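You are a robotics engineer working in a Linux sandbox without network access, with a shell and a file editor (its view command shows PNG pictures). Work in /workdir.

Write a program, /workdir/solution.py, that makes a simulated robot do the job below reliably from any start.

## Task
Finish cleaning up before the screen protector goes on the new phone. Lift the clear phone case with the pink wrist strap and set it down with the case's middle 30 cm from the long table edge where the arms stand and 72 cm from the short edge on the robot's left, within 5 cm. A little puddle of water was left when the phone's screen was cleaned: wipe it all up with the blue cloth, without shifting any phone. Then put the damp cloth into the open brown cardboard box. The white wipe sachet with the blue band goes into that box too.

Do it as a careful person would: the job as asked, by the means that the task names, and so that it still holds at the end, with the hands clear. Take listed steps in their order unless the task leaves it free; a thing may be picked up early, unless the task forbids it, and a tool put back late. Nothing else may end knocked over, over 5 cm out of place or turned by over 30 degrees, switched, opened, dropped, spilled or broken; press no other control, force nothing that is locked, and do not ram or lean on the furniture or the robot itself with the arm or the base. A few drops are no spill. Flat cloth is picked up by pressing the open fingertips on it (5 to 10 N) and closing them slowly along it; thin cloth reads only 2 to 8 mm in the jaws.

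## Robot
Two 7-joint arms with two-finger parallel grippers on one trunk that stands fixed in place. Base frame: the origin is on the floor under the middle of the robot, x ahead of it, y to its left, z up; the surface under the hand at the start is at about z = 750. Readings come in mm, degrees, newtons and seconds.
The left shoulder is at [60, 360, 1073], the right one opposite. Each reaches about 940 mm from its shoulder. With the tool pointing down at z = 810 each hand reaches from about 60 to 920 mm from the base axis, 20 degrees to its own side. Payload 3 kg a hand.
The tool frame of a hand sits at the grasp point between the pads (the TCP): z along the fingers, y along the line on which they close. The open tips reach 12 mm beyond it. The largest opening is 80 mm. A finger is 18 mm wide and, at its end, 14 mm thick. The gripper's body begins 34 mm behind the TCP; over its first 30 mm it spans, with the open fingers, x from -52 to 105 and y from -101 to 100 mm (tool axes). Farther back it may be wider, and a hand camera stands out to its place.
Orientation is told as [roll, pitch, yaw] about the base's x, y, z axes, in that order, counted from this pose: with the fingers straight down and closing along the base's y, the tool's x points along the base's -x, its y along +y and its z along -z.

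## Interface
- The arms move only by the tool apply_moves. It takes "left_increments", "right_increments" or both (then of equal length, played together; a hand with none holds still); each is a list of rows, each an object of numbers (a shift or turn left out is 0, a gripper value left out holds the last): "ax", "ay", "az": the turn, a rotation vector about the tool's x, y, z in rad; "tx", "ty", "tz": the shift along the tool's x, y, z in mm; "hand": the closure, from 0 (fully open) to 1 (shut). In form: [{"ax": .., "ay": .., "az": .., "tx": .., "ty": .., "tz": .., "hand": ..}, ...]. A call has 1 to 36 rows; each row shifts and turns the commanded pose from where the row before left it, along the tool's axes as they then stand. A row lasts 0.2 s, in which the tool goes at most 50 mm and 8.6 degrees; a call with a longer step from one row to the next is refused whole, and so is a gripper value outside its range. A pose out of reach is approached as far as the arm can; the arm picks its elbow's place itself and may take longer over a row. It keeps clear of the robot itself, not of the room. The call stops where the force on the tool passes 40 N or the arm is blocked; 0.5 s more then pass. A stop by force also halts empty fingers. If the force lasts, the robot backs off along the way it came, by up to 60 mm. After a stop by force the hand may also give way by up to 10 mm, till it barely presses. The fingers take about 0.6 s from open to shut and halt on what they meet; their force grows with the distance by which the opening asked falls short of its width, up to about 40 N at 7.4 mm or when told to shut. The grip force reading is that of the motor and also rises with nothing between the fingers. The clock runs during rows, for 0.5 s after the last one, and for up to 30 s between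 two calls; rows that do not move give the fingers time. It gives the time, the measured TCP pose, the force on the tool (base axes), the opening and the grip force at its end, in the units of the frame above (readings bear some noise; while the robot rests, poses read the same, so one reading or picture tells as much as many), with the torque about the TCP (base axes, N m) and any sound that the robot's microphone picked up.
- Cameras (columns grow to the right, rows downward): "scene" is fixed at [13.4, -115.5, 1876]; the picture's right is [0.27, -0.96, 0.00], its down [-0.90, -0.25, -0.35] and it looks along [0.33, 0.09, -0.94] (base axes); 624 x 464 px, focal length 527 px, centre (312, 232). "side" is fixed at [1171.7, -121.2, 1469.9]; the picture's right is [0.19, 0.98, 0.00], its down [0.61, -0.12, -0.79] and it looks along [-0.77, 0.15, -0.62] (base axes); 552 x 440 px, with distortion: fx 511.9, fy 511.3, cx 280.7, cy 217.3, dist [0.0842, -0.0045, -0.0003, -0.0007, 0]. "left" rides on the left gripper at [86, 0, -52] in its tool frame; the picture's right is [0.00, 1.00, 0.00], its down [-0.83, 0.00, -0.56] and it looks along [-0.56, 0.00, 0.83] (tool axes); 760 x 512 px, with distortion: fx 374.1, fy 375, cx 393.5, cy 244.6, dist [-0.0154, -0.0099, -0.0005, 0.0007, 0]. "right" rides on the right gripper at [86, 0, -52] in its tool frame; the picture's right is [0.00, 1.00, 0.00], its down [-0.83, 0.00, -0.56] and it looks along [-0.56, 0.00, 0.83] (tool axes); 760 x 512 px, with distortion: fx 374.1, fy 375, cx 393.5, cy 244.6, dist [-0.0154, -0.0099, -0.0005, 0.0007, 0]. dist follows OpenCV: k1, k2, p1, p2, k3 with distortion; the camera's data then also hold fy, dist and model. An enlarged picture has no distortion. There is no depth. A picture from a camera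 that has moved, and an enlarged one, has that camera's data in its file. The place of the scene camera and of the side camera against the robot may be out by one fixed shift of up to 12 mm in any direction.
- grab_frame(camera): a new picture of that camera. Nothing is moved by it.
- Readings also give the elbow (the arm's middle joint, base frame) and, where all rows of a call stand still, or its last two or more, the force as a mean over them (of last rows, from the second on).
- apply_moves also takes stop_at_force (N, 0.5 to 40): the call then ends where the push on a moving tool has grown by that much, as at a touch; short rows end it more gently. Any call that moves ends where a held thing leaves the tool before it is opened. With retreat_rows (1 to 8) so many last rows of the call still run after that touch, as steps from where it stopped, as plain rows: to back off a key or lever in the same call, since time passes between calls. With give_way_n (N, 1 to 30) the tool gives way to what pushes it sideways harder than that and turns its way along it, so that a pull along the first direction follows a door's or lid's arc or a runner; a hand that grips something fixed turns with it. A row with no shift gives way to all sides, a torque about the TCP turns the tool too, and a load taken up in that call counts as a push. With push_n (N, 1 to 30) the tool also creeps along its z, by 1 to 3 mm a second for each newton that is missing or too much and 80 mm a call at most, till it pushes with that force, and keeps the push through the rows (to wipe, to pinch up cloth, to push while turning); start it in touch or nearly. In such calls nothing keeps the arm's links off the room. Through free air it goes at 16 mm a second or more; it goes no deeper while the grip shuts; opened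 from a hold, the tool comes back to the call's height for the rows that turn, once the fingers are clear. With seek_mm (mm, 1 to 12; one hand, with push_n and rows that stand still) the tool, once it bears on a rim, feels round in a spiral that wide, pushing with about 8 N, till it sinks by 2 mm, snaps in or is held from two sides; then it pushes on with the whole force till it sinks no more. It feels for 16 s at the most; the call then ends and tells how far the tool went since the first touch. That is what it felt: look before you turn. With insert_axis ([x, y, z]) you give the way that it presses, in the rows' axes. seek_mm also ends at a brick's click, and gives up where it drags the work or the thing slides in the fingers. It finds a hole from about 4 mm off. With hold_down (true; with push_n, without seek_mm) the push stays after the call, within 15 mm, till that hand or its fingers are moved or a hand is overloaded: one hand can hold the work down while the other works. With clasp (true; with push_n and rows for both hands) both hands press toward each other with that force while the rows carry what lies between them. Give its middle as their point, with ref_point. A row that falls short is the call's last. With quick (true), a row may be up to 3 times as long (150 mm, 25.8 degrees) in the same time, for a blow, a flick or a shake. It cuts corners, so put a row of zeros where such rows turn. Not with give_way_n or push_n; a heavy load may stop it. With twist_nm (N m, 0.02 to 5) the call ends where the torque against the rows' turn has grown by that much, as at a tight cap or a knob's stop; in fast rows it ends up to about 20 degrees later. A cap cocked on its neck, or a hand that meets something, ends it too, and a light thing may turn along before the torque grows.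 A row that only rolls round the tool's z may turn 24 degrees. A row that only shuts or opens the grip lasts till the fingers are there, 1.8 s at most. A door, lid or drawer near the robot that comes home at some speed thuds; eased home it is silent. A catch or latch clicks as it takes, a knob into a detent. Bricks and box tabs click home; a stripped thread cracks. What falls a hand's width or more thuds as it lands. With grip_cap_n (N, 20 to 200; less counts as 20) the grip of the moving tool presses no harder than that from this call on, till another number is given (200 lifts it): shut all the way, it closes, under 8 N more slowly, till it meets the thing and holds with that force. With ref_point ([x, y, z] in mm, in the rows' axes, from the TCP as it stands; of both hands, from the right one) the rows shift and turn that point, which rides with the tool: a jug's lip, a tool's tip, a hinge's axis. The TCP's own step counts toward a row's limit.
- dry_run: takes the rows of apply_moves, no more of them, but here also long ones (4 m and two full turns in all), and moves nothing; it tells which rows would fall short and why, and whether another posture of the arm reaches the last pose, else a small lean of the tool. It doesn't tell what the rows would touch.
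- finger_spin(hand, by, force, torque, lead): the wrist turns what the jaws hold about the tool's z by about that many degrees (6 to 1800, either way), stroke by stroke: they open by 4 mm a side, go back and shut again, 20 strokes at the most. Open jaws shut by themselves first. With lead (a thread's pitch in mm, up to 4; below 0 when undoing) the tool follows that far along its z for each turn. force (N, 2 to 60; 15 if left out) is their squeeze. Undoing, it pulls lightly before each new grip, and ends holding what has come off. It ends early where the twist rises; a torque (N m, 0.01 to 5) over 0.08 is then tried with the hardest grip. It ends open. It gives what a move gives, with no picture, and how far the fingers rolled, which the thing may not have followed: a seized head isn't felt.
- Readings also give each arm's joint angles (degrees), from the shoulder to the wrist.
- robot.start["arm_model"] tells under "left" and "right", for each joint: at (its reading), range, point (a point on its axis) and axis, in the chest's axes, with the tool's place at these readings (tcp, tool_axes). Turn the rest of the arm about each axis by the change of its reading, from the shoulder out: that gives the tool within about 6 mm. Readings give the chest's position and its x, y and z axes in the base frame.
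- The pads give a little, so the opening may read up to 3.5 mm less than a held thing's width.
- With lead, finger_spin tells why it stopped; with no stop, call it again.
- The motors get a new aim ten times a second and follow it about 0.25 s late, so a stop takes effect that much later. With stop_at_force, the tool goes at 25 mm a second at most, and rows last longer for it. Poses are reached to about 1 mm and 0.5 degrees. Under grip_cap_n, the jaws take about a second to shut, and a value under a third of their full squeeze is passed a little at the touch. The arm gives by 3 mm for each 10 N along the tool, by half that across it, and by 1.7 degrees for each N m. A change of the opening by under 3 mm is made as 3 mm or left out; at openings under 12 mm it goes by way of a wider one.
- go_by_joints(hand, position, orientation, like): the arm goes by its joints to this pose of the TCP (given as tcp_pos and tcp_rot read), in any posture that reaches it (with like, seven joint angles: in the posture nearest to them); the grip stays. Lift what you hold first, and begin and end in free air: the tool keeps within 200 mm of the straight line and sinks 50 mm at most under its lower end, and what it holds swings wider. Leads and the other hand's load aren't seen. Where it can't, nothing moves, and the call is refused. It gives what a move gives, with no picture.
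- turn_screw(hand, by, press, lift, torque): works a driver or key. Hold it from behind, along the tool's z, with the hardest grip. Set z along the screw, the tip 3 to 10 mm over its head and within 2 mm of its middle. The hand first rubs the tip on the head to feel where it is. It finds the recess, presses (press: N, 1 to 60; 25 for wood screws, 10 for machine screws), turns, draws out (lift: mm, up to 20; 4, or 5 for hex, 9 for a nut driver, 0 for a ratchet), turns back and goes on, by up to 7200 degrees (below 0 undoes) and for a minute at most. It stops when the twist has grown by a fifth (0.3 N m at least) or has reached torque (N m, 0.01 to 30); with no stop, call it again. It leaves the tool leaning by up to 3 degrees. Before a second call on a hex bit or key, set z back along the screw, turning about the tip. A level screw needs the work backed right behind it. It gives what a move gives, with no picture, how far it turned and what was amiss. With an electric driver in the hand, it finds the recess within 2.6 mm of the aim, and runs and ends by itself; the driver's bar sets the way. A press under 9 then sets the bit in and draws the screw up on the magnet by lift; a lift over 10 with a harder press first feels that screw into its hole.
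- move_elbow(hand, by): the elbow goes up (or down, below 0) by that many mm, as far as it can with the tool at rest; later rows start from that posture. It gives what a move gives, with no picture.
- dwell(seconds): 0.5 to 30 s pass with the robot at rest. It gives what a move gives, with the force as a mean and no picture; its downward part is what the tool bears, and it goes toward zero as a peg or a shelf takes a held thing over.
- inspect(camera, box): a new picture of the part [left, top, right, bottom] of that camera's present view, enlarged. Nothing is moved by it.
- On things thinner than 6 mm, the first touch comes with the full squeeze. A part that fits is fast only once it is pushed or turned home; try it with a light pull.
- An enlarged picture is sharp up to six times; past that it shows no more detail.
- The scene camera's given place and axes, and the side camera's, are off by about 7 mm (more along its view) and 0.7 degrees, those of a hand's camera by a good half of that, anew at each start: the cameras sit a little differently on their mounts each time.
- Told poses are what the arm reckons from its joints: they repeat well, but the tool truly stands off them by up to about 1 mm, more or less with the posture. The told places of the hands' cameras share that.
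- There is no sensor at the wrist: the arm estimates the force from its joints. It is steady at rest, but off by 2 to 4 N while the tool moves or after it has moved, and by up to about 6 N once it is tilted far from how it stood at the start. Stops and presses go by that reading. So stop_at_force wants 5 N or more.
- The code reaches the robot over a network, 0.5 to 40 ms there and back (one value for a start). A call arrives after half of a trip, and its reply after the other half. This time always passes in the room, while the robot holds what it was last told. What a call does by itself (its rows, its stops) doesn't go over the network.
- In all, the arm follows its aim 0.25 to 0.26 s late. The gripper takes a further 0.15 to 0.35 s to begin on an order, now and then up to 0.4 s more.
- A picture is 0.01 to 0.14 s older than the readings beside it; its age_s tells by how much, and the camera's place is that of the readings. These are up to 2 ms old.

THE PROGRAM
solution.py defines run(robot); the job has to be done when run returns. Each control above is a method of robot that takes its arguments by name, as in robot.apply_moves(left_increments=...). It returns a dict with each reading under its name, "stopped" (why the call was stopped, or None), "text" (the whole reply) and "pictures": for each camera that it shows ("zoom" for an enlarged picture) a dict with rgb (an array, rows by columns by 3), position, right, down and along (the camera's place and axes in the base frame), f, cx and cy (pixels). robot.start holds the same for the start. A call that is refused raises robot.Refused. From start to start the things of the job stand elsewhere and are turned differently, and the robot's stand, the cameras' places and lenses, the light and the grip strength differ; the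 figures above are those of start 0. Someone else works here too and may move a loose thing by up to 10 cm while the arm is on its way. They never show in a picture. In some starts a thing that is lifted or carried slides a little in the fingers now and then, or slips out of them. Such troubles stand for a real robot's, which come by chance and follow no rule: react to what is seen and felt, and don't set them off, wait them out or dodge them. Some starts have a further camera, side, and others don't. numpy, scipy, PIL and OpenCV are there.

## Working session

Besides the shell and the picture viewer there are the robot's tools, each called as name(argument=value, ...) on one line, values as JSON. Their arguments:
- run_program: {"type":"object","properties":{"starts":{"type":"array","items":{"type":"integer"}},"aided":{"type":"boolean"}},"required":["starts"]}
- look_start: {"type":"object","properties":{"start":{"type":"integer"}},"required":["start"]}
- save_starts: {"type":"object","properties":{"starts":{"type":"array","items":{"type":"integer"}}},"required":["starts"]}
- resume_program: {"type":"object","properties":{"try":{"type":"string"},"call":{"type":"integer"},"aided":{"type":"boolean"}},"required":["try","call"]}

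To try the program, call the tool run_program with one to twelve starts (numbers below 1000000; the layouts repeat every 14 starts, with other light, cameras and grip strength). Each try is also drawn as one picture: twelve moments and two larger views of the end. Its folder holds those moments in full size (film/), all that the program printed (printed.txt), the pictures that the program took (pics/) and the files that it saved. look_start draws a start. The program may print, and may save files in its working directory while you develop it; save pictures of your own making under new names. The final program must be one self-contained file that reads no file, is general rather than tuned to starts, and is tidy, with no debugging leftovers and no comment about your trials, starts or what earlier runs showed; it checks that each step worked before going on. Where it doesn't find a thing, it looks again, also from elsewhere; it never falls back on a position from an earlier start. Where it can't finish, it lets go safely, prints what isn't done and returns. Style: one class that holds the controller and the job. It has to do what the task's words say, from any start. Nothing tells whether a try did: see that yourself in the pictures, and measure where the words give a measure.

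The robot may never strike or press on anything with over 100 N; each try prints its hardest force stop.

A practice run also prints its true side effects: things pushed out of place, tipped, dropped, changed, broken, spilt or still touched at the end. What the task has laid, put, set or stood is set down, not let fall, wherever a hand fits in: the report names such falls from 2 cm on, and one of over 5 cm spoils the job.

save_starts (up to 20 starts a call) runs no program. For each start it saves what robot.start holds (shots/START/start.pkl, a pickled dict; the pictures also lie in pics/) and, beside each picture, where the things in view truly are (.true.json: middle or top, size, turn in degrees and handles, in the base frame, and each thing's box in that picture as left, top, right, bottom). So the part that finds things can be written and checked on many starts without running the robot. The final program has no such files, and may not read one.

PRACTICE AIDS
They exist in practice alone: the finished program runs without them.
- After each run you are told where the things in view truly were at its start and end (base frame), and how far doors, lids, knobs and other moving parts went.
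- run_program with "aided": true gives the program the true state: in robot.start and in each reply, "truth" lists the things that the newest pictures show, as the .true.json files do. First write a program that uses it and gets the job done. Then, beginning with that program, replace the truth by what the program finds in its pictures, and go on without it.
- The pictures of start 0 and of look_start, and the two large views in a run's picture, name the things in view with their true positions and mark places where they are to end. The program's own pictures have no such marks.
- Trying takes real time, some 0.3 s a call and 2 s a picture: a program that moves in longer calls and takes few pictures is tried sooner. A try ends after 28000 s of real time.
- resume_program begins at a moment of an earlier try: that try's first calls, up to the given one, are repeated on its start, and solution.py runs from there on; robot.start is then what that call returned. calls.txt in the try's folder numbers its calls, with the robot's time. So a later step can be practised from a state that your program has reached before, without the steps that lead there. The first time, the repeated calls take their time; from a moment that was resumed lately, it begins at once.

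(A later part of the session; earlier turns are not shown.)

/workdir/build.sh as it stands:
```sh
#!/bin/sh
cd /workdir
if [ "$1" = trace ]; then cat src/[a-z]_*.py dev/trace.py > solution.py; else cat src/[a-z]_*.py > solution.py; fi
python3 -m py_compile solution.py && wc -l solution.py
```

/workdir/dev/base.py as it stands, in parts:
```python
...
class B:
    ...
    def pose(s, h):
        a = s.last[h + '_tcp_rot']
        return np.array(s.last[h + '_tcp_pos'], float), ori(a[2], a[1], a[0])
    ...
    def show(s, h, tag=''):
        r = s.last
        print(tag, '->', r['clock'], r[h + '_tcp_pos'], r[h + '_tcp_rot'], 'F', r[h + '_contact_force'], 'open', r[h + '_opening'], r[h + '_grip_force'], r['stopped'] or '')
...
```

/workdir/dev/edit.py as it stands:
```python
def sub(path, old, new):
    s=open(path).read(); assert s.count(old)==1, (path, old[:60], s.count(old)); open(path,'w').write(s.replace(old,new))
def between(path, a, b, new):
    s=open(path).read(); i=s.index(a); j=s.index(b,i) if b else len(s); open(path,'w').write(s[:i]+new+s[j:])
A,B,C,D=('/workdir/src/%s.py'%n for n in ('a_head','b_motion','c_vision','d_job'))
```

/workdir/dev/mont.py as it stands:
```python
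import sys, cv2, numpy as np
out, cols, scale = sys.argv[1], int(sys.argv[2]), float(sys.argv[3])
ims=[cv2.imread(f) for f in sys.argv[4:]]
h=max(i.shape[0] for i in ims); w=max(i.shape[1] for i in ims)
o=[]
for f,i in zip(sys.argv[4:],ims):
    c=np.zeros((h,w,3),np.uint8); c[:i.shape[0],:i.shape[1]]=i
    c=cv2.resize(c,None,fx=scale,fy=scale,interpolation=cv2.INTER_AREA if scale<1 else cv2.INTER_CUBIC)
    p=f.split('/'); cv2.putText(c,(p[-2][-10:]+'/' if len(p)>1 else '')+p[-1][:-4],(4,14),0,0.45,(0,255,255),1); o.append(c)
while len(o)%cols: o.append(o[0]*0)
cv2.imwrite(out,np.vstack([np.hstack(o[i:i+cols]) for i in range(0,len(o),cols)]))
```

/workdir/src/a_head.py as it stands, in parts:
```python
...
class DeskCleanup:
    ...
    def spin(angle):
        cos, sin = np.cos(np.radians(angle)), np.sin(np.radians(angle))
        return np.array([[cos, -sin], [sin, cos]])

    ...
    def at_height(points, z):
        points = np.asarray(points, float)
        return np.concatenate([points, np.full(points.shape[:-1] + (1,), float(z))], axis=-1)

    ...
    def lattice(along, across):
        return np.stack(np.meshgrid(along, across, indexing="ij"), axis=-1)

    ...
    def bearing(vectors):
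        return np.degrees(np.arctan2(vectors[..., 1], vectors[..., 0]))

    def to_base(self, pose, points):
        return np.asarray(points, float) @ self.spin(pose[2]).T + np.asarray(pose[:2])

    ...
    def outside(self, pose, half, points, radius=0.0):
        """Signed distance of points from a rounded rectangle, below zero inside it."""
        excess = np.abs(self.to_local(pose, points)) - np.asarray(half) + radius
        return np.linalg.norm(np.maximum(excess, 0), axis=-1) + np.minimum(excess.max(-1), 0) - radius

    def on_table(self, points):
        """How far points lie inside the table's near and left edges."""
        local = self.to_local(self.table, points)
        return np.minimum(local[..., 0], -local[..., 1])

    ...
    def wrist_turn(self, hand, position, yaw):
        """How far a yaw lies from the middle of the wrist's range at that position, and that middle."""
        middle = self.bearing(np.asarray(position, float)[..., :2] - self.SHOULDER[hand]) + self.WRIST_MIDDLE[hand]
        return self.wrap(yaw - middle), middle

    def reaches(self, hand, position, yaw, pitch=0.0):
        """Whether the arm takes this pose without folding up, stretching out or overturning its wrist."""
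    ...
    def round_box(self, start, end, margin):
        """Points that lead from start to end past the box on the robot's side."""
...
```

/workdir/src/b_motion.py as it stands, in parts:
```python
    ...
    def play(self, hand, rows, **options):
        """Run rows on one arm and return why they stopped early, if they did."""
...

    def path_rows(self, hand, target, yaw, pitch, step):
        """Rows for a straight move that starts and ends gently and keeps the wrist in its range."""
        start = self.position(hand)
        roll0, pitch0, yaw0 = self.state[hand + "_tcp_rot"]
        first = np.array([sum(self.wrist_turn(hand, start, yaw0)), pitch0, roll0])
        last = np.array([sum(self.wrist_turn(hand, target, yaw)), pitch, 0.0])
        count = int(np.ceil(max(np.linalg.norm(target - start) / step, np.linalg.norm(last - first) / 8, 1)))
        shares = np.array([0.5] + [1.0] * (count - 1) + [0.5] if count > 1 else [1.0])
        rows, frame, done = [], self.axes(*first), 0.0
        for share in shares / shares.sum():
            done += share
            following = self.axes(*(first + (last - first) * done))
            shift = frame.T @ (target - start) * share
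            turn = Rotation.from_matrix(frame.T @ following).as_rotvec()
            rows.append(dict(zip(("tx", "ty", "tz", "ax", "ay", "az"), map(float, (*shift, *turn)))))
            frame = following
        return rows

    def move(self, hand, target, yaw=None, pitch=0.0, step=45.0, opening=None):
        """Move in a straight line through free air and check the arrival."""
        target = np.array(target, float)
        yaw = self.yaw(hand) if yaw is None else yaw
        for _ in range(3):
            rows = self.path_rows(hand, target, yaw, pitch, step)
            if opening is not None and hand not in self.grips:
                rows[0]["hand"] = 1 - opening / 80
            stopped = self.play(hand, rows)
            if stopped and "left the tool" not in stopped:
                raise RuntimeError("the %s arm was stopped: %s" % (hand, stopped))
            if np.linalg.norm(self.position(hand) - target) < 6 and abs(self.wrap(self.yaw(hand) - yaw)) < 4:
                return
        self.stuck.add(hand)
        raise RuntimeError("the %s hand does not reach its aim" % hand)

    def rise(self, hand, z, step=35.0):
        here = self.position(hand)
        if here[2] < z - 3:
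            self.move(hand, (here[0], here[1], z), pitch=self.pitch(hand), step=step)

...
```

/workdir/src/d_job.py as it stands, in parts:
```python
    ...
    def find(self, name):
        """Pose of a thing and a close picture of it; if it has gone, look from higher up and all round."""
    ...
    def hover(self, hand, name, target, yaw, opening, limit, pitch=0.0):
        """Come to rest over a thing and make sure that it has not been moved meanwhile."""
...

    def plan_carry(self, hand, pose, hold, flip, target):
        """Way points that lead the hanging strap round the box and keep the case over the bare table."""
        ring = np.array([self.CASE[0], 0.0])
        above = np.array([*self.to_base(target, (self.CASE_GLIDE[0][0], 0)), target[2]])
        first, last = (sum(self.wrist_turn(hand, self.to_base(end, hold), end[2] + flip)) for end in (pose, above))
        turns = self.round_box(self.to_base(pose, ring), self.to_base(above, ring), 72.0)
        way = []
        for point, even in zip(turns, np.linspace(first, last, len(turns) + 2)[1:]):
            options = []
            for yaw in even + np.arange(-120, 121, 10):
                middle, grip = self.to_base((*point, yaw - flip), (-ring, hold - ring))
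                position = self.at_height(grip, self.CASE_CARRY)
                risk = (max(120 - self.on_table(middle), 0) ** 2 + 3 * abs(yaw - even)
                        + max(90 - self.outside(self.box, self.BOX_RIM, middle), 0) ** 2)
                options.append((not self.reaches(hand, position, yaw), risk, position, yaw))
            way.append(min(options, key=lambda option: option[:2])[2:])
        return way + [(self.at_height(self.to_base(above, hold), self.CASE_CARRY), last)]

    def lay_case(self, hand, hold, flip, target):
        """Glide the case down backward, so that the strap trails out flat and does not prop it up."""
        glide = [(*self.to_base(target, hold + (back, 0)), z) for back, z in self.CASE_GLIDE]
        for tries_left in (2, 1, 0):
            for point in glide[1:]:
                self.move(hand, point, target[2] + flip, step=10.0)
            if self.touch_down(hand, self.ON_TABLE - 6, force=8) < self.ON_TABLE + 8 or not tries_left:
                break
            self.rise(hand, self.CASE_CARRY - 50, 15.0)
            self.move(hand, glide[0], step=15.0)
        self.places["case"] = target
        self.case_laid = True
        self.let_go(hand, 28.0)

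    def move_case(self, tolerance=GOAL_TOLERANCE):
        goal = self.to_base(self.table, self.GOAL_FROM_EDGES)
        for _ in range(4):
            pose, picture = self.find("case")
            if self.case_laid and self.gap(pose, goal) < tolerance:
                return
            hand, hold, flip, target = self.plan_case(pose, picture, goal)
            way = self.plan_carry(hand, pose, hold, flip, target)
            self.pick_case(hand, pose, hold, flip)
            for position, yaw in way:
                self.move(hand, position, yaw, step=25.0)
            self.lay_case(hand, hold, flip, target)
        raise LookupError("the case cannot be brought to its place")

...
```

View /workdir/view/m1.png

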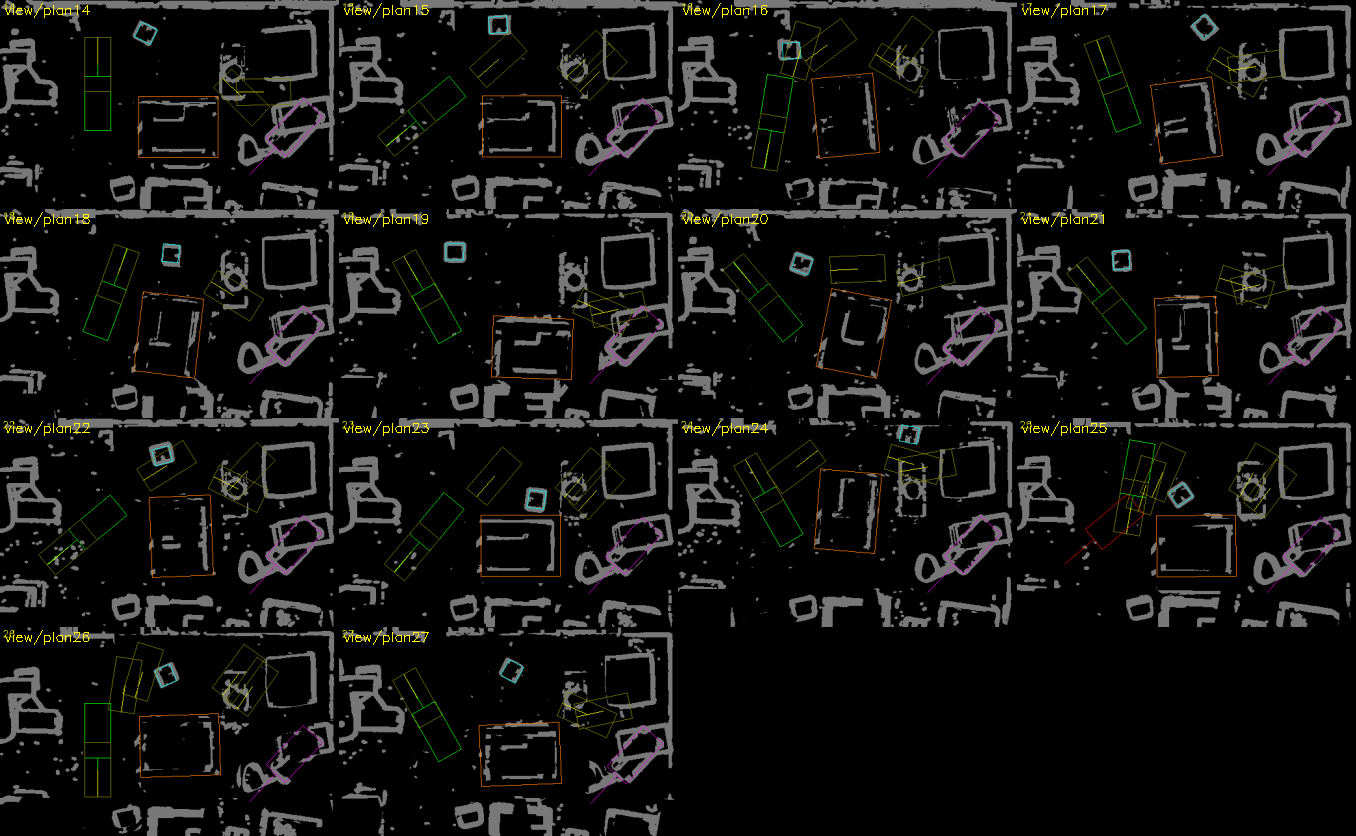

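```bash
cd /workdir && python3 - <<'EOF'
exec(open('dev/edit.py').read())
between(D,'    def plan_carry','    def lay_case','''    def plan_carry(self, hand, pose, hold, flip, target):
        """Way points that keep the hanging strap off the box, and the case well over the table beside it."""
        above = np.array([*self.to_base(target, (self.CASE_GLIDE[0][0], 0)), target[2]])
        first, last = (sum(self.wrist_turn(hand, self.to_base(end, hold), end[2] + flip)) for end in (pose, above))
        route = np.array([pose[:2], *self.round_box(pose[:2], above[:2], 115.0), above[:2]])
        lengths = np.cumsum([0, *np.linalg.norm(np.diff(route, axis=0), axis=-1)])
        shares = np.linspace(0, 1, int(lengths[-1] / 90) + 2)
        points = np.column_stack([np.interp(shares * lengths[-1], lengths, values) for values in route.T])
        shifts = self.lattice(*[np.arange(-60, 61, 10)] * 2).reshape(-1, 2)
        way, before = [], first
        for point, share, previous in zip(points[1:-1], shares[1:], shares):
            middles, options = point + shifts, []
            risk = (np.maximum(125 - self.on_table(middles), 0) ** 2 + 10 * np.linalg.norm(shifts, axis=-1)
                    + np.maximum(125 - self.outside(self.box, self.BOX_RIM, middles), 0) ** 2)
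            for turn in range(-40, 41, 10):
                yaw = before + (last - before) * (share - previous) / (1 - previous) + turn
                positions = self.at_height(middles + self.spin(yaw - flip) @ hold, self.CASE_CARRY)
                strap = self.outside(self.box, self.BOX_RIM, middles + self.spin(yaw - flip) @ (self.CASE[0], 0))
                cost = (risk + 10 * abs(turn) + 20 * np.maximum(72 - strap, 0) ** 2
                        + 1e6 * ~self.reaches(hand, positions, yaw)
                        + 1e6 * (np.abs(sum(self.wrist_turn(hand, positions, yaw)) - yaw) > 1))
                options.append((cost.min(), positions[cost.argmin()], yaw))
            _, position, before = min(options, key=lambda option: option[0])
            way.append((position, before))
        return way + [(self.at_height(self.to_base(above, hold), self.CASE_CARRY), last)]

''')
sub(D,'''            for position, yaw in way:
                self.move(hand, position, yaw, step=25.0)
''','''            self.follow(hand, way, 28.0)
''')
sub(B,'''    def path_rows(self, hand, target, yaw, pitch, step):
        """Rows for a straight move that starts and ends gently and keeps the wrist in its range."""
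        start = self.position(hand)
        roll0, pitch0, yaw0 = self.state[hand + "_tcp_rot"]
''','''    def path_rows(self, hand, start, angles, target, yaw, pitch, step):
        """Rows for a straight move that starts and ends gently and keeps the wrist in its range."""
        roll0, pitch0, yaw0 = angles
''')
sub(B,'rows = self.path_rows(hand, target, yaw, pitch, step)','rows = self.path_rows(hand, self.position(hand), self.state[hand + "_tcp_rot"], target, yaw, pitch, step)')
sub(B,'''    def rise(self''','''    def follow(self, hand, way, step):
        """Pass through way points (position, yaw) without a halt."""
        rows, start, angles = [], self.position(hand), self.state[hand + "_tcp_rot"]
        for position, yaw in way:
            rows += self.path_rows(hand, start, angles, position, yaw, 0.0, step)
            start, angles = position, (0.0, 0.0, yaw)
        if self.play(hand, rows) or np.linalg.norm(self.position(hand) - start) > 30:
            raise RuntimeError("the %s hand was held up on its way" % hand)

    def rise(self''')
EOF
./build.sh; (python3 dev/t7.py 14 15 16 17 18 19 20 > /tmp/a.txt 2>&1 & python3 dev/t7.py 21 22 23 24 25 26 27 > /tmp/b.txt 2>&1; wait); cat /tmp/a.txt /tmp/b.txt | sed 's/.*edge/edge/'; python3 dev/mont.py view/m1.png 4 0.65 view/plan{14..27}.png
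```

```text
1316 solution.py
edge 114 box 112 ring 68 yaws [-43, -60, -78, -95, -112, -129, -146, -163, -180]
edge 115 box 111 ring 47 yaws [-43, -44, -44, -45, -56, -55, -54, -53, -52, -51, -50]
edge 113 box 110 ring 26 yaws [-43, -40, -37, -34, -1, 7, -35, -30, -25, -20, -15, -10]
edge 112 box 112 ring 64 yaws [-43, -56, -69, -82, -95, -108, -121, -134, -147, -160]
edge 115 box 114 ring 74 yaws [-43, -62, -82, -102, -121, -141, -161, -180, -200]
edge 113 box 113 ring 46 yaws [-42, -54, -86, -95, -104, -114, -123, -132, -141, -150]
edge 117 box 116 ring 54 yaws [-43, -54, -64, -75, -86, -97, -108, -118, -129, -140]
edge 111 box 114 ring 65 yaws [-43, -54, -64, -95, -103, -110, -118, -125, -133, -140]
edge 109 box 115 ring 39 yaws [-42, -43, -44, -34, 4, -44, -55, -54, -53, -52, -51, -50]
edge 115 box 112 ring 48 yaws [-43, -43, -42, -42, -52, -50, -48, -46, -44, -42, -40]
edge 84 box 69 ring 55 yaws [-43, -54, -64, -75, -106, -113, -120, -128, -135, -143, -150]
edge 115 box 104 ring 62 yaws [-43, -39, -35, -31, -27, -23, -48, -29, -10] then right [25.  39.5] 180 off [  0.   0. -50.]
edge 115 box 111 ring 41 yaws [-43, -39, -36, -32, -48, -51, -52, -42, -31, -21, -10, 0]
edge 111 box 110 ring 50 yaws [-42, -54, -66, -78, -90, -102, -114, -126, -138, -150]
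```

View /workdir/view/m1.png

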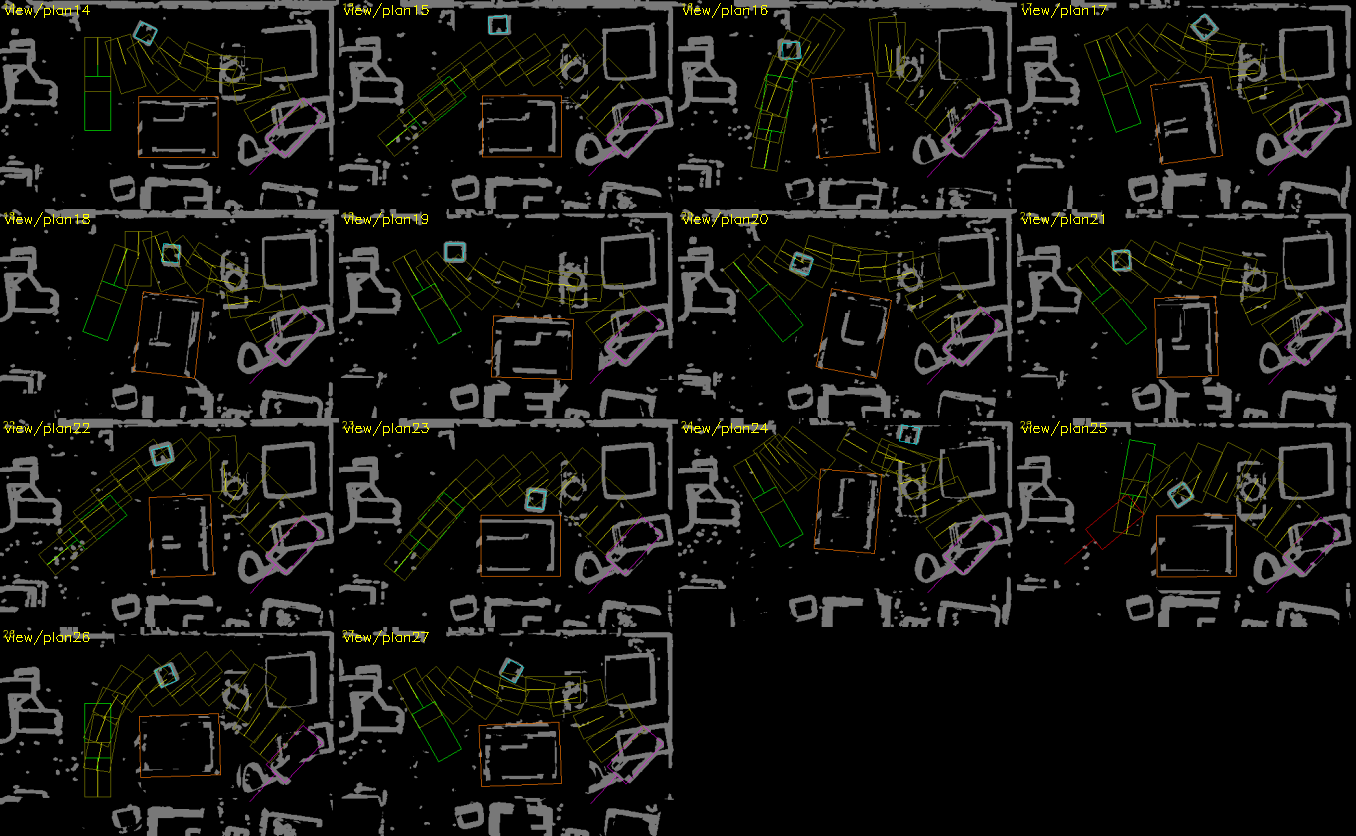

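```bash
cd /workdir && python3 - <<'EOF'
exec(open('dev/edit.py').read())
sub(D,'''        shifts = self.lattice(*[np.arange(-60, 61, 10)] * 2).reshape(-1, 2)
        way, before = [], first
        for point, share, previous in zip(points[1:-1], shares[1:], shares):
            middles, options = point + shifts, []
            risk = (np.maximum(125 - self.on_table(middles), 0) ** 2 + 10 * np.linalg.norm(shifts, axis=-1)
''','''        courses = self.bearing(points[2:] - points[:-2])
        shifts = np.arange(-70, 71, 5)
        way, before = [], first
        for point, course, share, previous in zip(points[1:], courses, shares[1:], shares):
            middles, options = self.to_base((*point, course), np.outer(shifts, (0, 1))), []
            risk = (np.maximum(125 - self.on_table(middles), 0) ** 2 + 10 * np.abs(shifts)
''')
sub(D,'lengths[-1] / 90','lengths[-1] / 65')
sub(D,'range(-40, 41, 10)','range(-30, 31, 5)')
EOF
./build.sh; (python3 dev/t7.py 14 15 16 17 18 19 20 > /tmp/a.txt 2>&1 & python3 dev/t7.py 21 22 23 24 25 26 27 > /tmp/b.txt 2>&1; wait); cat /tmp/a.txt /tmp/b.txt | sed 's/.*edge/edge/'
```

```text
1317 solution.py
edge 114 box 115 ring 62 yaws [-43, -56, -68, -101, -111, -120, -130, -140, -150, -160, -170, -180]
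edge 115 box 117 ring 61 yaws [-43, -43, -44, -29, -1, -6, -11, -16, -21, -26, -30, -35, -40, -45, -50]
edge 102 box 117 ring 41 yaws [-43, -41, -39, -37, -34, -17, 13, 41, 64, 64, 67, 21, 13, 6, -2, -10]
edge 112 box 115 ring 65 yaws [-43, -53, -62, -72, -82, -92, -101, -111, -121, -131, -140, -150, -160]
edge 115 box 115 ring 74 yaws [-43, -59, -74, -90, -106, -121, -137, -153, -169, -184, -200]
edge 113 box 116 ring 39 yaws [-42, -51, -35, -77, -85, -93, -101, -109, -117, -126, -134, -142, -150]
edge 117 box 119 ring 51 yaws [-43, -50, -58, -55, -84, -90, -96, -102, -109, -115, -121, -127, -134, -140]
edge 111 box 115 ring 64 yaws [-43, -51, -59, -67, -95, -101, -106, -112, -118, -123, -129, -134, -140]
edge 105 box 117 ring 40 yaws [-42, -43, -43, -44, -29, -1, 24, 46, 59, 58, 65, 27, 8, -11, -31, -50]
edge 115 box 115 ring 55 yaws [-43, -43, -42, -27, 2, 27, 20, 12, 5, -28, -30, -33, -35, -38, -40]
edge 77 box 79 ring 52 yaws [-43, -50, -58, -66, -73, -101, -107, -112, -117, -123, -128, -134, -139, -145, -150]
edge 115 box 105 ring 57 yaws [-43, -40, -37, -34, -6, 23, 18, 12, 7, -29, -19, -10] then right [25.  39.5] 180 off [  0.   0. -50.]
edge 115 box 119 ring 50 yaws [-43, -40, -37, -34, -6, 25, 47, 41, 35, 29, 3, 3, 2, 1, 0]
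edge 111 box 117 ring 59 yaws [-42, -51, -60, -99, -105, -110, -116, -122, -127, -133, -139, -144, -150]
```

```bash
cd /workdir && python3 - <<'EOF'
exec(open('dev/edit.py').read())
between(D,'        shares = np.linspace(0, 1, int(lengths','    def lay_case','''        stations = np.linspace(0, lengths[-1], int(lengths[-1] / 65) + 2)
        points = np.column_stack([np.interp(stations, lengths, values) for values in route.T])
        shifts = np.arange(-70, 71, 5)
        ways = [(0.0, first, [])]

        def cheapest_to(yaw):
            return min(((total + (yaw - before) ** 2, way) for total, before, way in ways), key=lambda item: item[0])

        for point, course in zip(points[1:], self.bearing(points[2:] - points[:-2])):
            middles, longer = self.to_base((*point, course), np.outer(shifts, (0, 1))), []
            risk = (np.maximum(125 - self.on_table(middles), 0) ** 2 + 10 * np.abs(shifts)
                    + np.maximum(125 - self.outside(self.box, self.BOX_RIM, middles), 0) ** 2)
            for yaw in np.arange(min(first, last) - 60, max(first, last) + 60, 5):
                positions = self.at_height(middles + self.spin(yaw - flip) @ hold, self.CASE_CARRY)
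                strap = self.outside(self.box, self.BOX_RIM, middles + self.spin(yaw - flip) @ (self.CASE[0], 0))
                usable = self.reaches(hand, positions, yaw) & (sum(self.wrist_turn(hand, positions, yaw)) - yaw < 1)
                cost = risk + 10 * np.maximum(72 - strap, 0) ** 2 + 1e6 * ~usable
                total, way = cheapest_to(yaw)
                longer.append((total + cost.min(), yaw, way + [(positions[cost.argmin()], yaw)]))
            ways = longer
        return cheapest_to(last)[1] + [(self.at_height(self.to_base(above, hold), self.CASE_CARRY), last)]

''')
sub(D,'''                usable = self.reaches(hand, positions, yaw) & (sum(self.wrist_turn(hand, positions, yaw)) - yaw < 1)
''','''                unwound = np.isclose(sum(self.wrist_turn(hand, positions, yaw)), yaw)
''')
sub(D,'1e6 * ~usable','1e6 * ~(unwound & self.reaches(hand, positions, yaw))')
sub(D,'''                cost = risk + 10 * np.maximum(72 - strap, 0) ** 2 + 1e6 * ~(unwound & self.reaches(hand, positions, yaw))
''','''                usable = unwound & self.reaches(hand, positions, yaw)
                cost = risk + 10 * np.maximum(72 - strap, 0) ** 2 + 1e6 * ~usable
''')
EOF
./build.sh; (python3 dev/t7.py 14 15 16 17 18 19 20 > /tmp/a.txt 2>&1 & python3 dev/t7.py 21 22 23 24 25 26 27 > /tmp/b.txt 2>&1; wait); cat /tmp/a.txt /tmp/b.txt | sed 's/.*edge/edge/'
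```

```text
1319 solution.py
edge 114 box 115 ring 64 yaws [-43, -60, -80, -100, -110, -120, -130, -140, -150, -160, -170, -180]
edge 115 box 117 ring 61 yaws [-43, -40, -40, -40, -45, -50, -55, -55, -55, -55, -55, -55, -55, -55, -50]
edge 99 box 117 ring 58 yaws [-43, -43, -43, -43, -43, -43, -48, -53, -53, -48, -43, -38, -33, -28, -18, -10]
edge 112 box 115 ring 63 yaws [-43, -50, -60, -70, -80, -90, -100, -110, -120, -130, -140, -150, -160]
edge 115 box 115 ring 78 yaws [-43, -60, -80, -95, -110, -125, -140, -155, -170, -185, -200]
edge 113 box 116 ring 61 yaws [-42, -55, -65, -75, -85, -95, -105, -115, -125, -135, -140, -145, -150]
edge 117 box 118 ring 62 yaws [-43, -55, -65, -75, -85, -95, -100, -105, -110, -115, -125, -130, -135, -140]
edge 111 box 115 ring 69 yaws [-43, -55, -70, -85, -95, -105, -110, -115, -120, -125, -130, -135, -140]
edge 110 box 115 ring 60 yaws [-42, -40, -40, -40, -40, -45, -50, -55, -55, -55, -55, -55, -55, -55, -55, -50]
edge 115 box 115 ring 60 yaws [-43, -43, -43, -43, -48, -53, -53, -53, -53, -53, -53, -53, -48, -43, -40]
edge 77 box 79 ring 64 yaws [-43, -55, -70, -85, -95, -105, -110, -115, -120, -125, -130, -135, -140, -145, -150]
edge 115 box 105 ring 60 yaws [-43, -43, -43, -43, -48, -53, -53, -48, -43, -33, -23, -10] then right [25.  39.5] 180 off [  0.   0. -50.]
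edge 115 box 114 ring 57 yaws [-43, -43, -43, -43, -48, -53, -53, -53, -48, -43, -33, -28, -18, -8, 0]
edge 111 box 117 ring 68 yaws [-42, -55, -65, -75, -85, -95, -105, -115, -125, -135, -140, -145, -150]
```

```bash
cd /workdir && ./build.sh trace; cat > dev/show.sh <<'EOF'
#!/bin/sh
# usage: show.sh RUN  -> short traces + montage of final views
cd /workdir
for d in runs/$1_start*; do echo "== $d"; grep -v -e calibrate -e 'cloth_clings -> False' -e 'hover_over' -e 'hover(' -e 'find(cloth' -e '^19 surv' -e plan_sweep $d/trace.txt | sed 's/ -> None//; s/,pic)//; s/ -> (\[/ [/; s/touch_down ->/td/; s/shows_in_box/in/; s/check_screen ->/scr/; s/\.0//g; s/, /,/g' | cut -c1-170 | tr '\n' ';'; echo; done
python3 dev/mont.py view/m1.png 4 0.9 runs/$1_start*/final.png
EOF
chmod +x dev/show.sh
```

```text
1376 solution.py
```

run_program(starts=[12,10,2,11,9,5])

```text
start 12: the program ran to its end; ended at 448 s after 221 calls; force stops 1, the hardest at 40 N; side effects: none; picture: runs/023_start12/film.png
truly, at the start (base frame, mm): clear phone case middle [622.0, 234.0, 758.0], turned -133.0 degrees; clear middle patch top [550.0, -370.0, 750.0], turned -90.0 degrees; wet wipe sachet middle [376.0, -163.0, 751.0], turned -157.0 degrees; open cardboard box middle [595.0, -132.0, 815.0], turned -88.0 degrees; microfibre cloth middle [394.0, 218.0, 751.0], its own corners [[312.0, 288.0, 751.0], [324.0, 141.0, 751.0], [471.0, 149.0, 751.0], [459.0, 296.0, 751.0]], 100% lying open; screen protector middle [586.0, 254.0, 751.0], turned -170.0 degrees; backing film middle [590.0, 255.0, 751.0], turned -170.0 degrees; paper sleeve middle [584.0, 269.0, 752.0]; strap collar middle [697.0, 158.0, 756.0], turned to -0.8 degrees (shut -95.0, open 95.0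); wrist strap middle [693.0, 103.0, 754.0]; silicone phone case middle [850.0, 225.0, 755.0], turned -9.0 degrees; blue phone middle [850.0, 225.0, 755.0], turned -9.0 degrees; new phone middle [450.0, 50.0, 755.0], turned -90.0 degrees; new phone volume up key middle [498.0, 12.0, 756.0], slid to -0.0 (shut 0.0, open 1.0)
truly, at the end (base frame, mm): clear phone case middle [551.0, -374.0, 756.0], turned -110.0 degrees; clear middle patch top [550.0, -370.0, 750.0], turned -90.0 degrees; wet wipe sachet middle [578.0, -130.0, 773.0], turned 92.0 degrees; open cardboard box middle [595.0, -132.0, 815.0], turned -88.0 degrees; microfibre cloth middle [603.0, -127.0, 769.0], its own corners [[580.0, -51.0, 757.0], [578.0, -194.0, 757.0], [627.0, -158.0, 757.0], [630.0, -98.0, 760.0]], 39% lying open; square card middle [350.0, -708.0, 750.0], turned -80.0 degrees; trapezium card middle [386.0, -591.0, 750.0], turned -86.0 degrees; star card middle [409.0, -613.0, 751.0], turned -90.0 degrees; circle card middle [450.0, -603.0, 750.0], turned -90.0 degrees; clear wrapper middle [483.0, -683.0, 752.0]; triangle card middle [469.0, -581.0, 751.0], turned -54.0 degrees; card holder middle [511.0, -557.0, 752.0], turned -92.0 degrees
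truly, parts that move: strap collar turns from -95 (shut) to 95 (open) degrees: -0.8 at the start, -1.1 to 94.2 on the way, 0.1 at the end; new phone volume up key slides from 0 (shut) to 1 (open) mm: -0 at the start, -0 to -0 on the way, -0 at the end; strap ring turns from -55 (shut) to 105 (open) degrees: 0.1 at the start, 0.1 to 39.5 on the way, 30.9 at the end; new phone power key slides from 0 (shut) to 1 (open) mm: -0 at the start, -0 to -0 on the way, -0 at the end; new phone volume down key slides from 0 (shut) to 1 (open) mm: -0 at the start, -0 to -0 on the way, -0 at the end
Trouble: the case slipped out of the fingers
Trouble: the cloth does not show inside the box
Trouble: the cloth was not found
Trouble: the cloth was not found
Not done: putting the cloth into the box
table [255.7, 346.4, -0.2] clock 448.2

start 10: the program ran to its end; ended at 639 s after 313 calls; force stops 0; side effects: none; picture: runs/023_start10/film.png
truly, at the start (base frame, mm): clear phone case middle [622.0, 284.0, 758.0], turned -133.0 degrees; clear middle patch top [550.0, -320.0, 750.0], turned -90.0 degrees; wet wipe sachet middle [277.0, 91.0, 751.0], turned 80.0 degrees; open cardboard box middle [513.0, -101.0, 815.0], turned 175.0 degrees; microfibre cloth middle [394.0, 268.0, 751.0], its own corners [[312.0, 338.0, 751.0], [324.0, 191.0, 751.0], [471.0, 199.0, 751.0], [459.0, 346.0, 751.0]], 100% lying open; paper sleeve middle [584.0, 319.0, 752.0]; screen protector middle [586.0, 304.0, 751.0], turned -170.0 degrees; backing film middle [590.0, 305.0, 751.0], turned -170.0 degrees; new phone middle [450.0, 100.0, 755.0], turned -90.0 degrees; felt squeegee middle [809.0, -235.0, 753.0], turned -78.0 degrees; strap ring middle [690.0, 225.0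, 756.0], turned to 0.1 degrees (shut -55.0, open 105.0); strap collar middle [697.0, 208.0, 756.0], turned to -0.8 degrees (shut -95.0, open 95.0); fitting tray middle [835.0, -70.0, 756.0], turned -2.0 degrees; wrist strap middle [693.0, 153.0, 754.0]
truly, at the end (base frame, mm): clear phone case middle [553.0, -322.0, 756.0], turned -120.0 degrees; clear middle patch top [550.0, -320.0, 750.0], turned -90.0 degrees; wet wipe sachet middle [509.0, -97.0, 774.0], turned -96.0 degrees; open cardboard box middle [513.0, -101.0, 815.0], turned 175.0 degrees; microfibre cloth middle [534.0, -101.0, 767.0], its own corners [[499.0, -81.0, 757.0], [510.0, -89.0, 756.0], [523.0, -139.0, 757.0], [528.0, -63.0, 759.0]], 27% lying open; square card middle [350.0, -658.0, 750.0], turned -80.0 degrees; star card middle [409.0, -563.0, 751.0], turned -90.0 degrees; trapezium card middle [386.0, -541.0, 750.0], turned -86.0 degrees; clear wrapper middle [483.0, -633.0, 752.0]; circle card middle [450.0, -553.0, 750.0], turned -90.0 degrees; triangle card middle [469.0, -531.0, 751.0], turned -54.0 degrees
truly, parts that move: strap ring turns from -55 (shut) to 105 (open) degrees: 0.1 at the start, -19.1 to 60.7 on the way, 37.4 at the end; strap collar turns from -95 (shut) to 95 (open) degrees: -0.8 at the start, -2.1 to 94.9 on the way, 0.1 at the end; new phone volume up key slides from 0 (shut) to 1 (open) mm: -0 at the start, -0 to -0 on the way, -0 at the end; new phone volume down key slides from 0 (shut) to 1 (open) mm: -0 at the start, -0 to -0 on the way, -0 at the end; new phone power key slides from 0 (shut) to 1 (open) mm: -0 at the start, -0 to -0 on the way, -0 at the end
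Trouble: the case slipped out of the fingers
Trouble: water is left on the phone
Trouble: the sachet slipped out of the fingers
Trouble: the sachet slipped out of the fingers
All done.
table [254.0, 399.0, 0.0] clock 638.6

start 2: the program ran to its end; ended at 572 s after 272 calls; force stops 2, the hardest at 40 N; side effects: none; picture: runs/023_start2/film.png
truly, at the start (base frame, mm): clear phone case middle [572.0, 234.0, 758.0], turned -133.0 degrees; clear middle patch top [500.0, -370.0, 750.0], turned -90.0 degrees; wet wipe sachet middle [335.0, -318.0, 751.0], turned -86.0 degrees; open cardboard box middle [536.0, -150.0, 815.0], turned -175.0 degrees; microfibre cloth middle [344.0, 218.0, 751.0], its own corners [[262.0, 288.0, 751.0], [274.0, 141.0, 751.0], [421.0, 149.0, 751.0], [409.0, 296.0, 751.0]], 100% lying open; strap collar middle [647.0, 158.0, 756.0], turned to -0.8 degrees (shut -95.0, open 95.0); wrist strap middle [643.0, 103.0, 754.0]; screen protector middle [536.0, 254.0, 751.0], turned -170.0 degrees; backing film middle [540.0, 255.0, 751.0], turned -170.0 degrees; paper sleeve middle [534.0, 269.0, 752.0]
truly, at the end (base frame, mm): clear phone case middle [497.0, -372.0, 756.0], turned -110.0 degrees; clear middle patch top [500.0, -370.0, 750.0], turned -90.0 degrees; wet wipe sachet middle [258.0, -301.0, 751.0], turned -83.0 degrees; open cardboard box middle [536.0, -150.0, 815.0], turned -175.0 degrees; microfibre cloth middle [543.0, -145.0, 772.0], its own corners [[593.0, -128.0, 757.0], [526.0, -126.0, 757.0], [496.0, -132.0, 756.0], [602.0, -154.0, 760.0]], 28% lying open; star card middle [359.0, -613.0, 751.0], turned -90.0 degrees; trapezium card middle [336.0, -591.0, 750.0], turned -86.0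 degrees; square card middle [300.0, -708.0, 750.0], turned -80.0 degrees; circle card middle [400.0, -603.0, 750.0], turned -90.0 degrees; clear wrapper middle [433.0, -683.0, 752.0]; triangle card middle [419.0, -581.0, 751.0], turned -54.0 degrees; card holder middle [461.0, -557.0, 752.0], turned -92.0 degrees; spare card holder middle [481.0, -791.0, 751.0], turned 96.0 degrees
truly, parts that move: strap collar turns from -95 (shut) to 95 (open) degrees: -0.8 at the start, -2.3 to 95 on the way, 0.1 at the end; strap ring turns from -55 (shut) to 105 (open) degrees: 0.1 at the start, -6.9 to 76.4 on the way, 38.5 at the end; new phone volume down key slides from 0 (shut) to 1 (open) mm: -0 at the start, -0 to -0 on the way, -0 at the end; new phone volume up key slides from 0 (shut) to 1 (open) mm: -0 at the start, -0 to -0 on the way, -0 at the end; new phone power key slides from 0 (shut) to 1 (open) mm: -0 at the start, -0 to -0 on the way, -0 at the end
Trouble: the right hand does not reach its aim
Trouble: the sachet has been moved
Trouble: the left hand does not reach its aim
Trouble: the left hand does not reach its aim
Trouble: the left hand does not reach its aim
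Trouble: the left hand does not reach its aim
Trouble: the left hand does not reach its aim
Trouble: the left hand does not reach its aim
Not done: putting the sachet into the box
table [203.4, 351.2, -0.5] clock 572.3

start 11: the program ran to its end; ended at 467 s after 238 calls; force stops 2, the hardest at 40 N; side effects: wet wipe was dropped, not set down; picture: runs/023_start11/film.png
truly, at the start (base frame, mm): clear phone case middle [622.0, 234.0, 758.0], turned -133.0 degrees; clear middle patch top [550.0, -370.0, 750.0], turned -90.0 degrees; wet wipe sachet middle [465.0, -164.0, 751.0], turned 124.0 degrees; open cardboard box middle [623.0, -120.0, 815.0], turned -90.0 degrees; microfibre cloth middle [394.0, 218.0, 751.0], its own corners [[312.0, 288.0, 751.0], [324.0, 141.0, 751.0], [471.0, 149.0, 751.0], [459.0, 296.0, 751.0]], 100% lying open; screen protector middle [586.0, 254.0, 751.0], turned -170.0 degrees; backing film middle [590.0, 255.0, 751.0], turned -170.0 degrees; paper sleeve middle [584.0, 269.0, 752.0]; strap collar middle [697.0, 158.0, 756.0], turned to -0.8 degrees (shut -95.0, open 95.0); wrist strap middle [693.0, 103.0, 754.0]; new phone middle [450.0, 50.0, 755.0], turned -90.0 degrees; new phone volume up key middle [498.0, 12.0, 756.0], slid to -0.0 (shut 0.0, open 1.0); new phone volume down key middle [483.0, 12.0, 756.0], slid to -0.0 (shut 0.0, open 1.0)
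truly, at the end (base frame, mm): clear phone case middle [540.0, -356.0, 756.0], turned -142.0 degrees; clear middle patch top [550.0, -370.0, 750.0], turned -90.0 degrees; wet wipe sachet middle [608.0, -121.0, 769.0], turned 96.0 degrees; open cardboard box middle [623.0, -120.0, 815.0], turned -90.0 degrees; microfibre cloth middle [637.0, -113.0, 763.0], its own corners [[658.0, -48.0, 756.0], [621.0, -159.0, 756.0], [627.0, -177.0, 760.0], [680.0, -89.0, 759.0]], 36% lying open; square card middle [350.0, -708.0, 750.0], turned -80.0 degrees; trapezium card middle [386.0, -591.0, 750.0], turned -86.0 degrees; star card middle [409.0, -613.0, 751.0], turned -90.0 degrees; circle card middle [450.0, -603.0, 750.0], turned -90.0 degrees; clear wrapper middle [483.0, -683.0, 752.0]; triangle card middle [469.0, -581.0, 751.0], turned -54.0 degrees; card holder middle [511.0, -557.0, 752.0], turned -92.0 degrees
truly, parts that move: strap collar turns from -95 (shut) to 95 (open) degrees: -0.8 at the start, -6.7 to 95 on the way, 0.1 at the end; new phone volume up key slides from 0 (shut) to 1 (open) mm: -0 at the start, -0 to -0 on the way, -0 at the end; new phone volume down key slides from 0 (shut) to 1 (open) mm: -0 at the start, -0 to -0 on the way, -0 at the end; strap ring turns from -55 (shut) to 105 (open) degrees: 0.1 at the start, -14.9 to 34.9 on the way, 33.3 at the end; new phone power key slides from 0 (shut) to 1 (open) mm: -0 at the start, -0 to -0 on the way, -0 at the end
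Trouble: the case slipped out of the fingers
Trouble: the cloth does not show inside the box
Trouble: the cloth was not found
Trouble: the cloth was not found
Trouble: the sachet slipped out of the fingers
Trouble: the sachet slipped out of the fingers
Not done: putting the cloth into the box
table [254.7, 346.4, -0.2] clock 466.7

start 9: the program ran to its end; ended at 482 s after 232 calls; force stops 2, the hardest at 40 N; side effects: none; picture: runs/023_start9/film.png
truly, at the start (base frame, mm): clear phone case middle [572.0, 234.0, 758.0], turned -133.0 degrees; clear middle patch top [500.0, -370.0, 750.0], turned -90.0 degrees; wet wipe sachet middle [431.0, -66.0, 751.0], turned -8.0 degrees; open cardboard box middle [573.0, -120.0, 815.0], turned -90.0 degrees; microfibre cloth middle [344.0, 218.0, 751.0], its own corners [[262.0, 288.0, 751.0], [274.0, 141.0, 751.0], [421.0, 149.0, 751.0], [409.0, 296.0, 751.0]], 100% lying open; felt squeegee middle [759.0, -285.0, 753.0], turned -78.0 degrees; paper sleeve middle [534.0, 269.0, 752.0]; screen protector middle [536.0, 254.0, 751.0], turned -170.0 degrees; backing film middle [540.0, 255.0, 751.0], turned -170.0 degrees; fitting tray middle [785.0, -120.0, 756.0], turned -2.0 degrees; strap collar middle [647.0, 158.0, 756.0], turned to -0.8 degrees (shut -95.0, open 95.0)
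truly, at the end (base frame, mm): clear phone case middle [501.0, -376.0, 756.0], turned -140.0 degrees; clear middle patch top [500.0, -370.0, 750.0], turned -90.0 degrees; wet wipe sachet middle [576.0, -119.0, 784.0], turned 171.0 degrees; open cardboard box middle [573.0, -120.0, 815.0], turned -90.0 degrees; microfibre cloth middle [575.0, -100.0, 767.0], its own corners [[566.0, -78.0, 757.0], [558.0, -142.0, 756.0], [545.0, -154.0, 756.0], [574.0, -63.0, 763.0]], 34% lying open; star card middle [359.0, -613.0, 751.0], turned -90.0 degrees; trapezium card middle [336.0, -591.0, 750.0], turned -86.0 degrees; square card middle [300.0, -708.0, 750.0], turned -80.0 degrees; circle card middle [400.0, -603.0, 750.0], turned -90.0 degrees; clear wrapper middle [433.0, -683.0, 752.0]; triangle card middle [419.0, -581.0, 751.0], turned -54.0 degrees; card holder middle [461.0, -557.0, 752.0], turned -92.0 degrees; spare card holder middle [481.0, -791.0, 751.0], turned 96.0 degrees
truly, parts that move: strap collar turns from -95 (shut) to 95 (open) degrees: -0.8 at the start, -0.9 to 94.3 on the way, 0.1 at the end; strap ring turns from -55 (shut) to 105 (open) degrees: 0.1 at the start, 0.1 to 76 on the way, 32.8 at the end; new phone volume up key slides from 0 (shut) to 1 (open) mm: -0 at the start, -0 to -0 on the way, -0 at the end; new phone volume down key slides from 0 (shut) to 1 (open) mm: -0 at the start, -0 to -0 on the way, -0 at the end; new phone power key slides from 0 (shut) to 1 (open) mm: -0 at the start, -0 to -0 on the way, -0 at the end
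Trouble: the case slipped out of the fingers
Trouble: the jaws missed the cloth
Trouble: the sachet slipped out of the fingers
Trouble: the sachet has been moved
Trouble: the sachet slipped out of the fingers
All done.
table [205.4, 348.2, -0.5] clock 482.3

start 5: the program ran to its end; ended at 590 s after 308 calls; force stops 3, the hardest at 40 N; side effects: none; picture: runs/023_start5/film.png
truly, at the start (base frame, mm): clear phone case middle [622.0, 334.0, 758.0], turned -133.0 degrees; clear middle patch top [550.0, -270.0, 750.0], turned -90.0 degrees; wet wipe sachet middle [362.0, -218.0, 751.0], turned 89.0 degrees; open cardboard box middle [661.0, 21.0, 815.0], turned -93.0 degrees; microfibre cloth middle [394.0, 318.0, 751.0], its own corners [[312.0, 388.0, 751.0], [324.0, 241.0, 751.0], [471.0, 249.0, 751.0], [459.0, 396.0, 751.0]], 100% lying open; new phone middle [450.0, 150.0, 755.0], turned -90.0 degrees; screen protector middle [586.0, 354.0, 751.0], turned -170.0 degrees; backing film middle [590.0, 355.0, 751.0], turned -170.0 degrees; paper sleeve middle [584.0, 369.0, 752.0]; new phone volume down key middle [483.0, 112.0, 756.0], slid to -0.0 (shut 0.0, open 1.0); new phone power key middle [462.0, 112.0, 756.0], slid to -0.0 (shut 0.0, open 1.0); new phone volume up key middle [498.0, 112.0, 756.0], slid to -0.0 (shut 0.0, open 1.0); strap ring middle [690.0, 275.0, 756.0], turned to 0.1 degrees (shut -55.0, open 105.0); strap collar middle [697.0, 258.0, 756.0], turned to -0.8 degrees (shut -95.0, open 95.0); wrist strap middle [693.0, 203.0, 754.0]; felt squeegee middle [809.0, -185.0, 753.0], turned -78.0 degrees
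truly, at the end (base frame, mm): clear phone case middle [550.0, -275.0, 756.0], turned 120.0 degrees; clear middle patch top [550.0, -270.0, 750.0], turned -90.0 degrees; wet wipe sachet middle [660.0, 15.0, 786.0], turned 87.0 degrees; open cardboard box middle [661.0, 21.0, 815.0], turned -93.0 degrees; microfibre cloth middle [664.0, 16.0, 767.0], its own corners [[675.0, 24.0, 756.0], [660.0, 30.0, 757.0], [634.0, -5.0, 756.0], [711.0, -18.0, 757.0]], 27% lying open; square card middle [350.0, -608.0, 750.0], turned -80.0 degrees; star card middle [409.0, -513.0, 751.0], turned -90.0 degrees; clear wrapper middle [483.0, -583.0, 752.0]; trapezium card middle [386.0, -491.0, 750.0], turned -86.0 degrees; circle card middle [450.0, -503.0, 750.0], turned -90.0 degrees; spare card holder middle [531.0, -691.0, 751.0], turned 96.0 degrees
truly, parts that move: new phone volume down key slides from 0 (shut) to 1 (open) mm: -0 at the start, -0 to -0 on the way, -0 at the end; new phone power key slides from 0 (shut) to 1 (open) mm: -0 at the start, -0 to -0 on the way, -0 at the end; new phone volume up key slides from 0 (shut) to 1 (open) mm: -0 at the start, -0 to -0 on the way, -0 at the end; strap ring turns from -55 (shut) to 105 (open) degrees: 0.1 at the start, -1.3 to 78 on the way, 38.2 at the end; strap collar turns from -95 (shut) to 95 (open) degrees: -0.8 at the start, -1.1 to 94.8 on the way, 0.1 at the end
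Trouble: water is left on the phone
Trouble: the left hand does not reach its aim
Trouble: water is left on the phone
Trouble: the sachet has been moved
Not done: wiping the phone
table [250.0, 446.0, 0.0] clock 590.2
```

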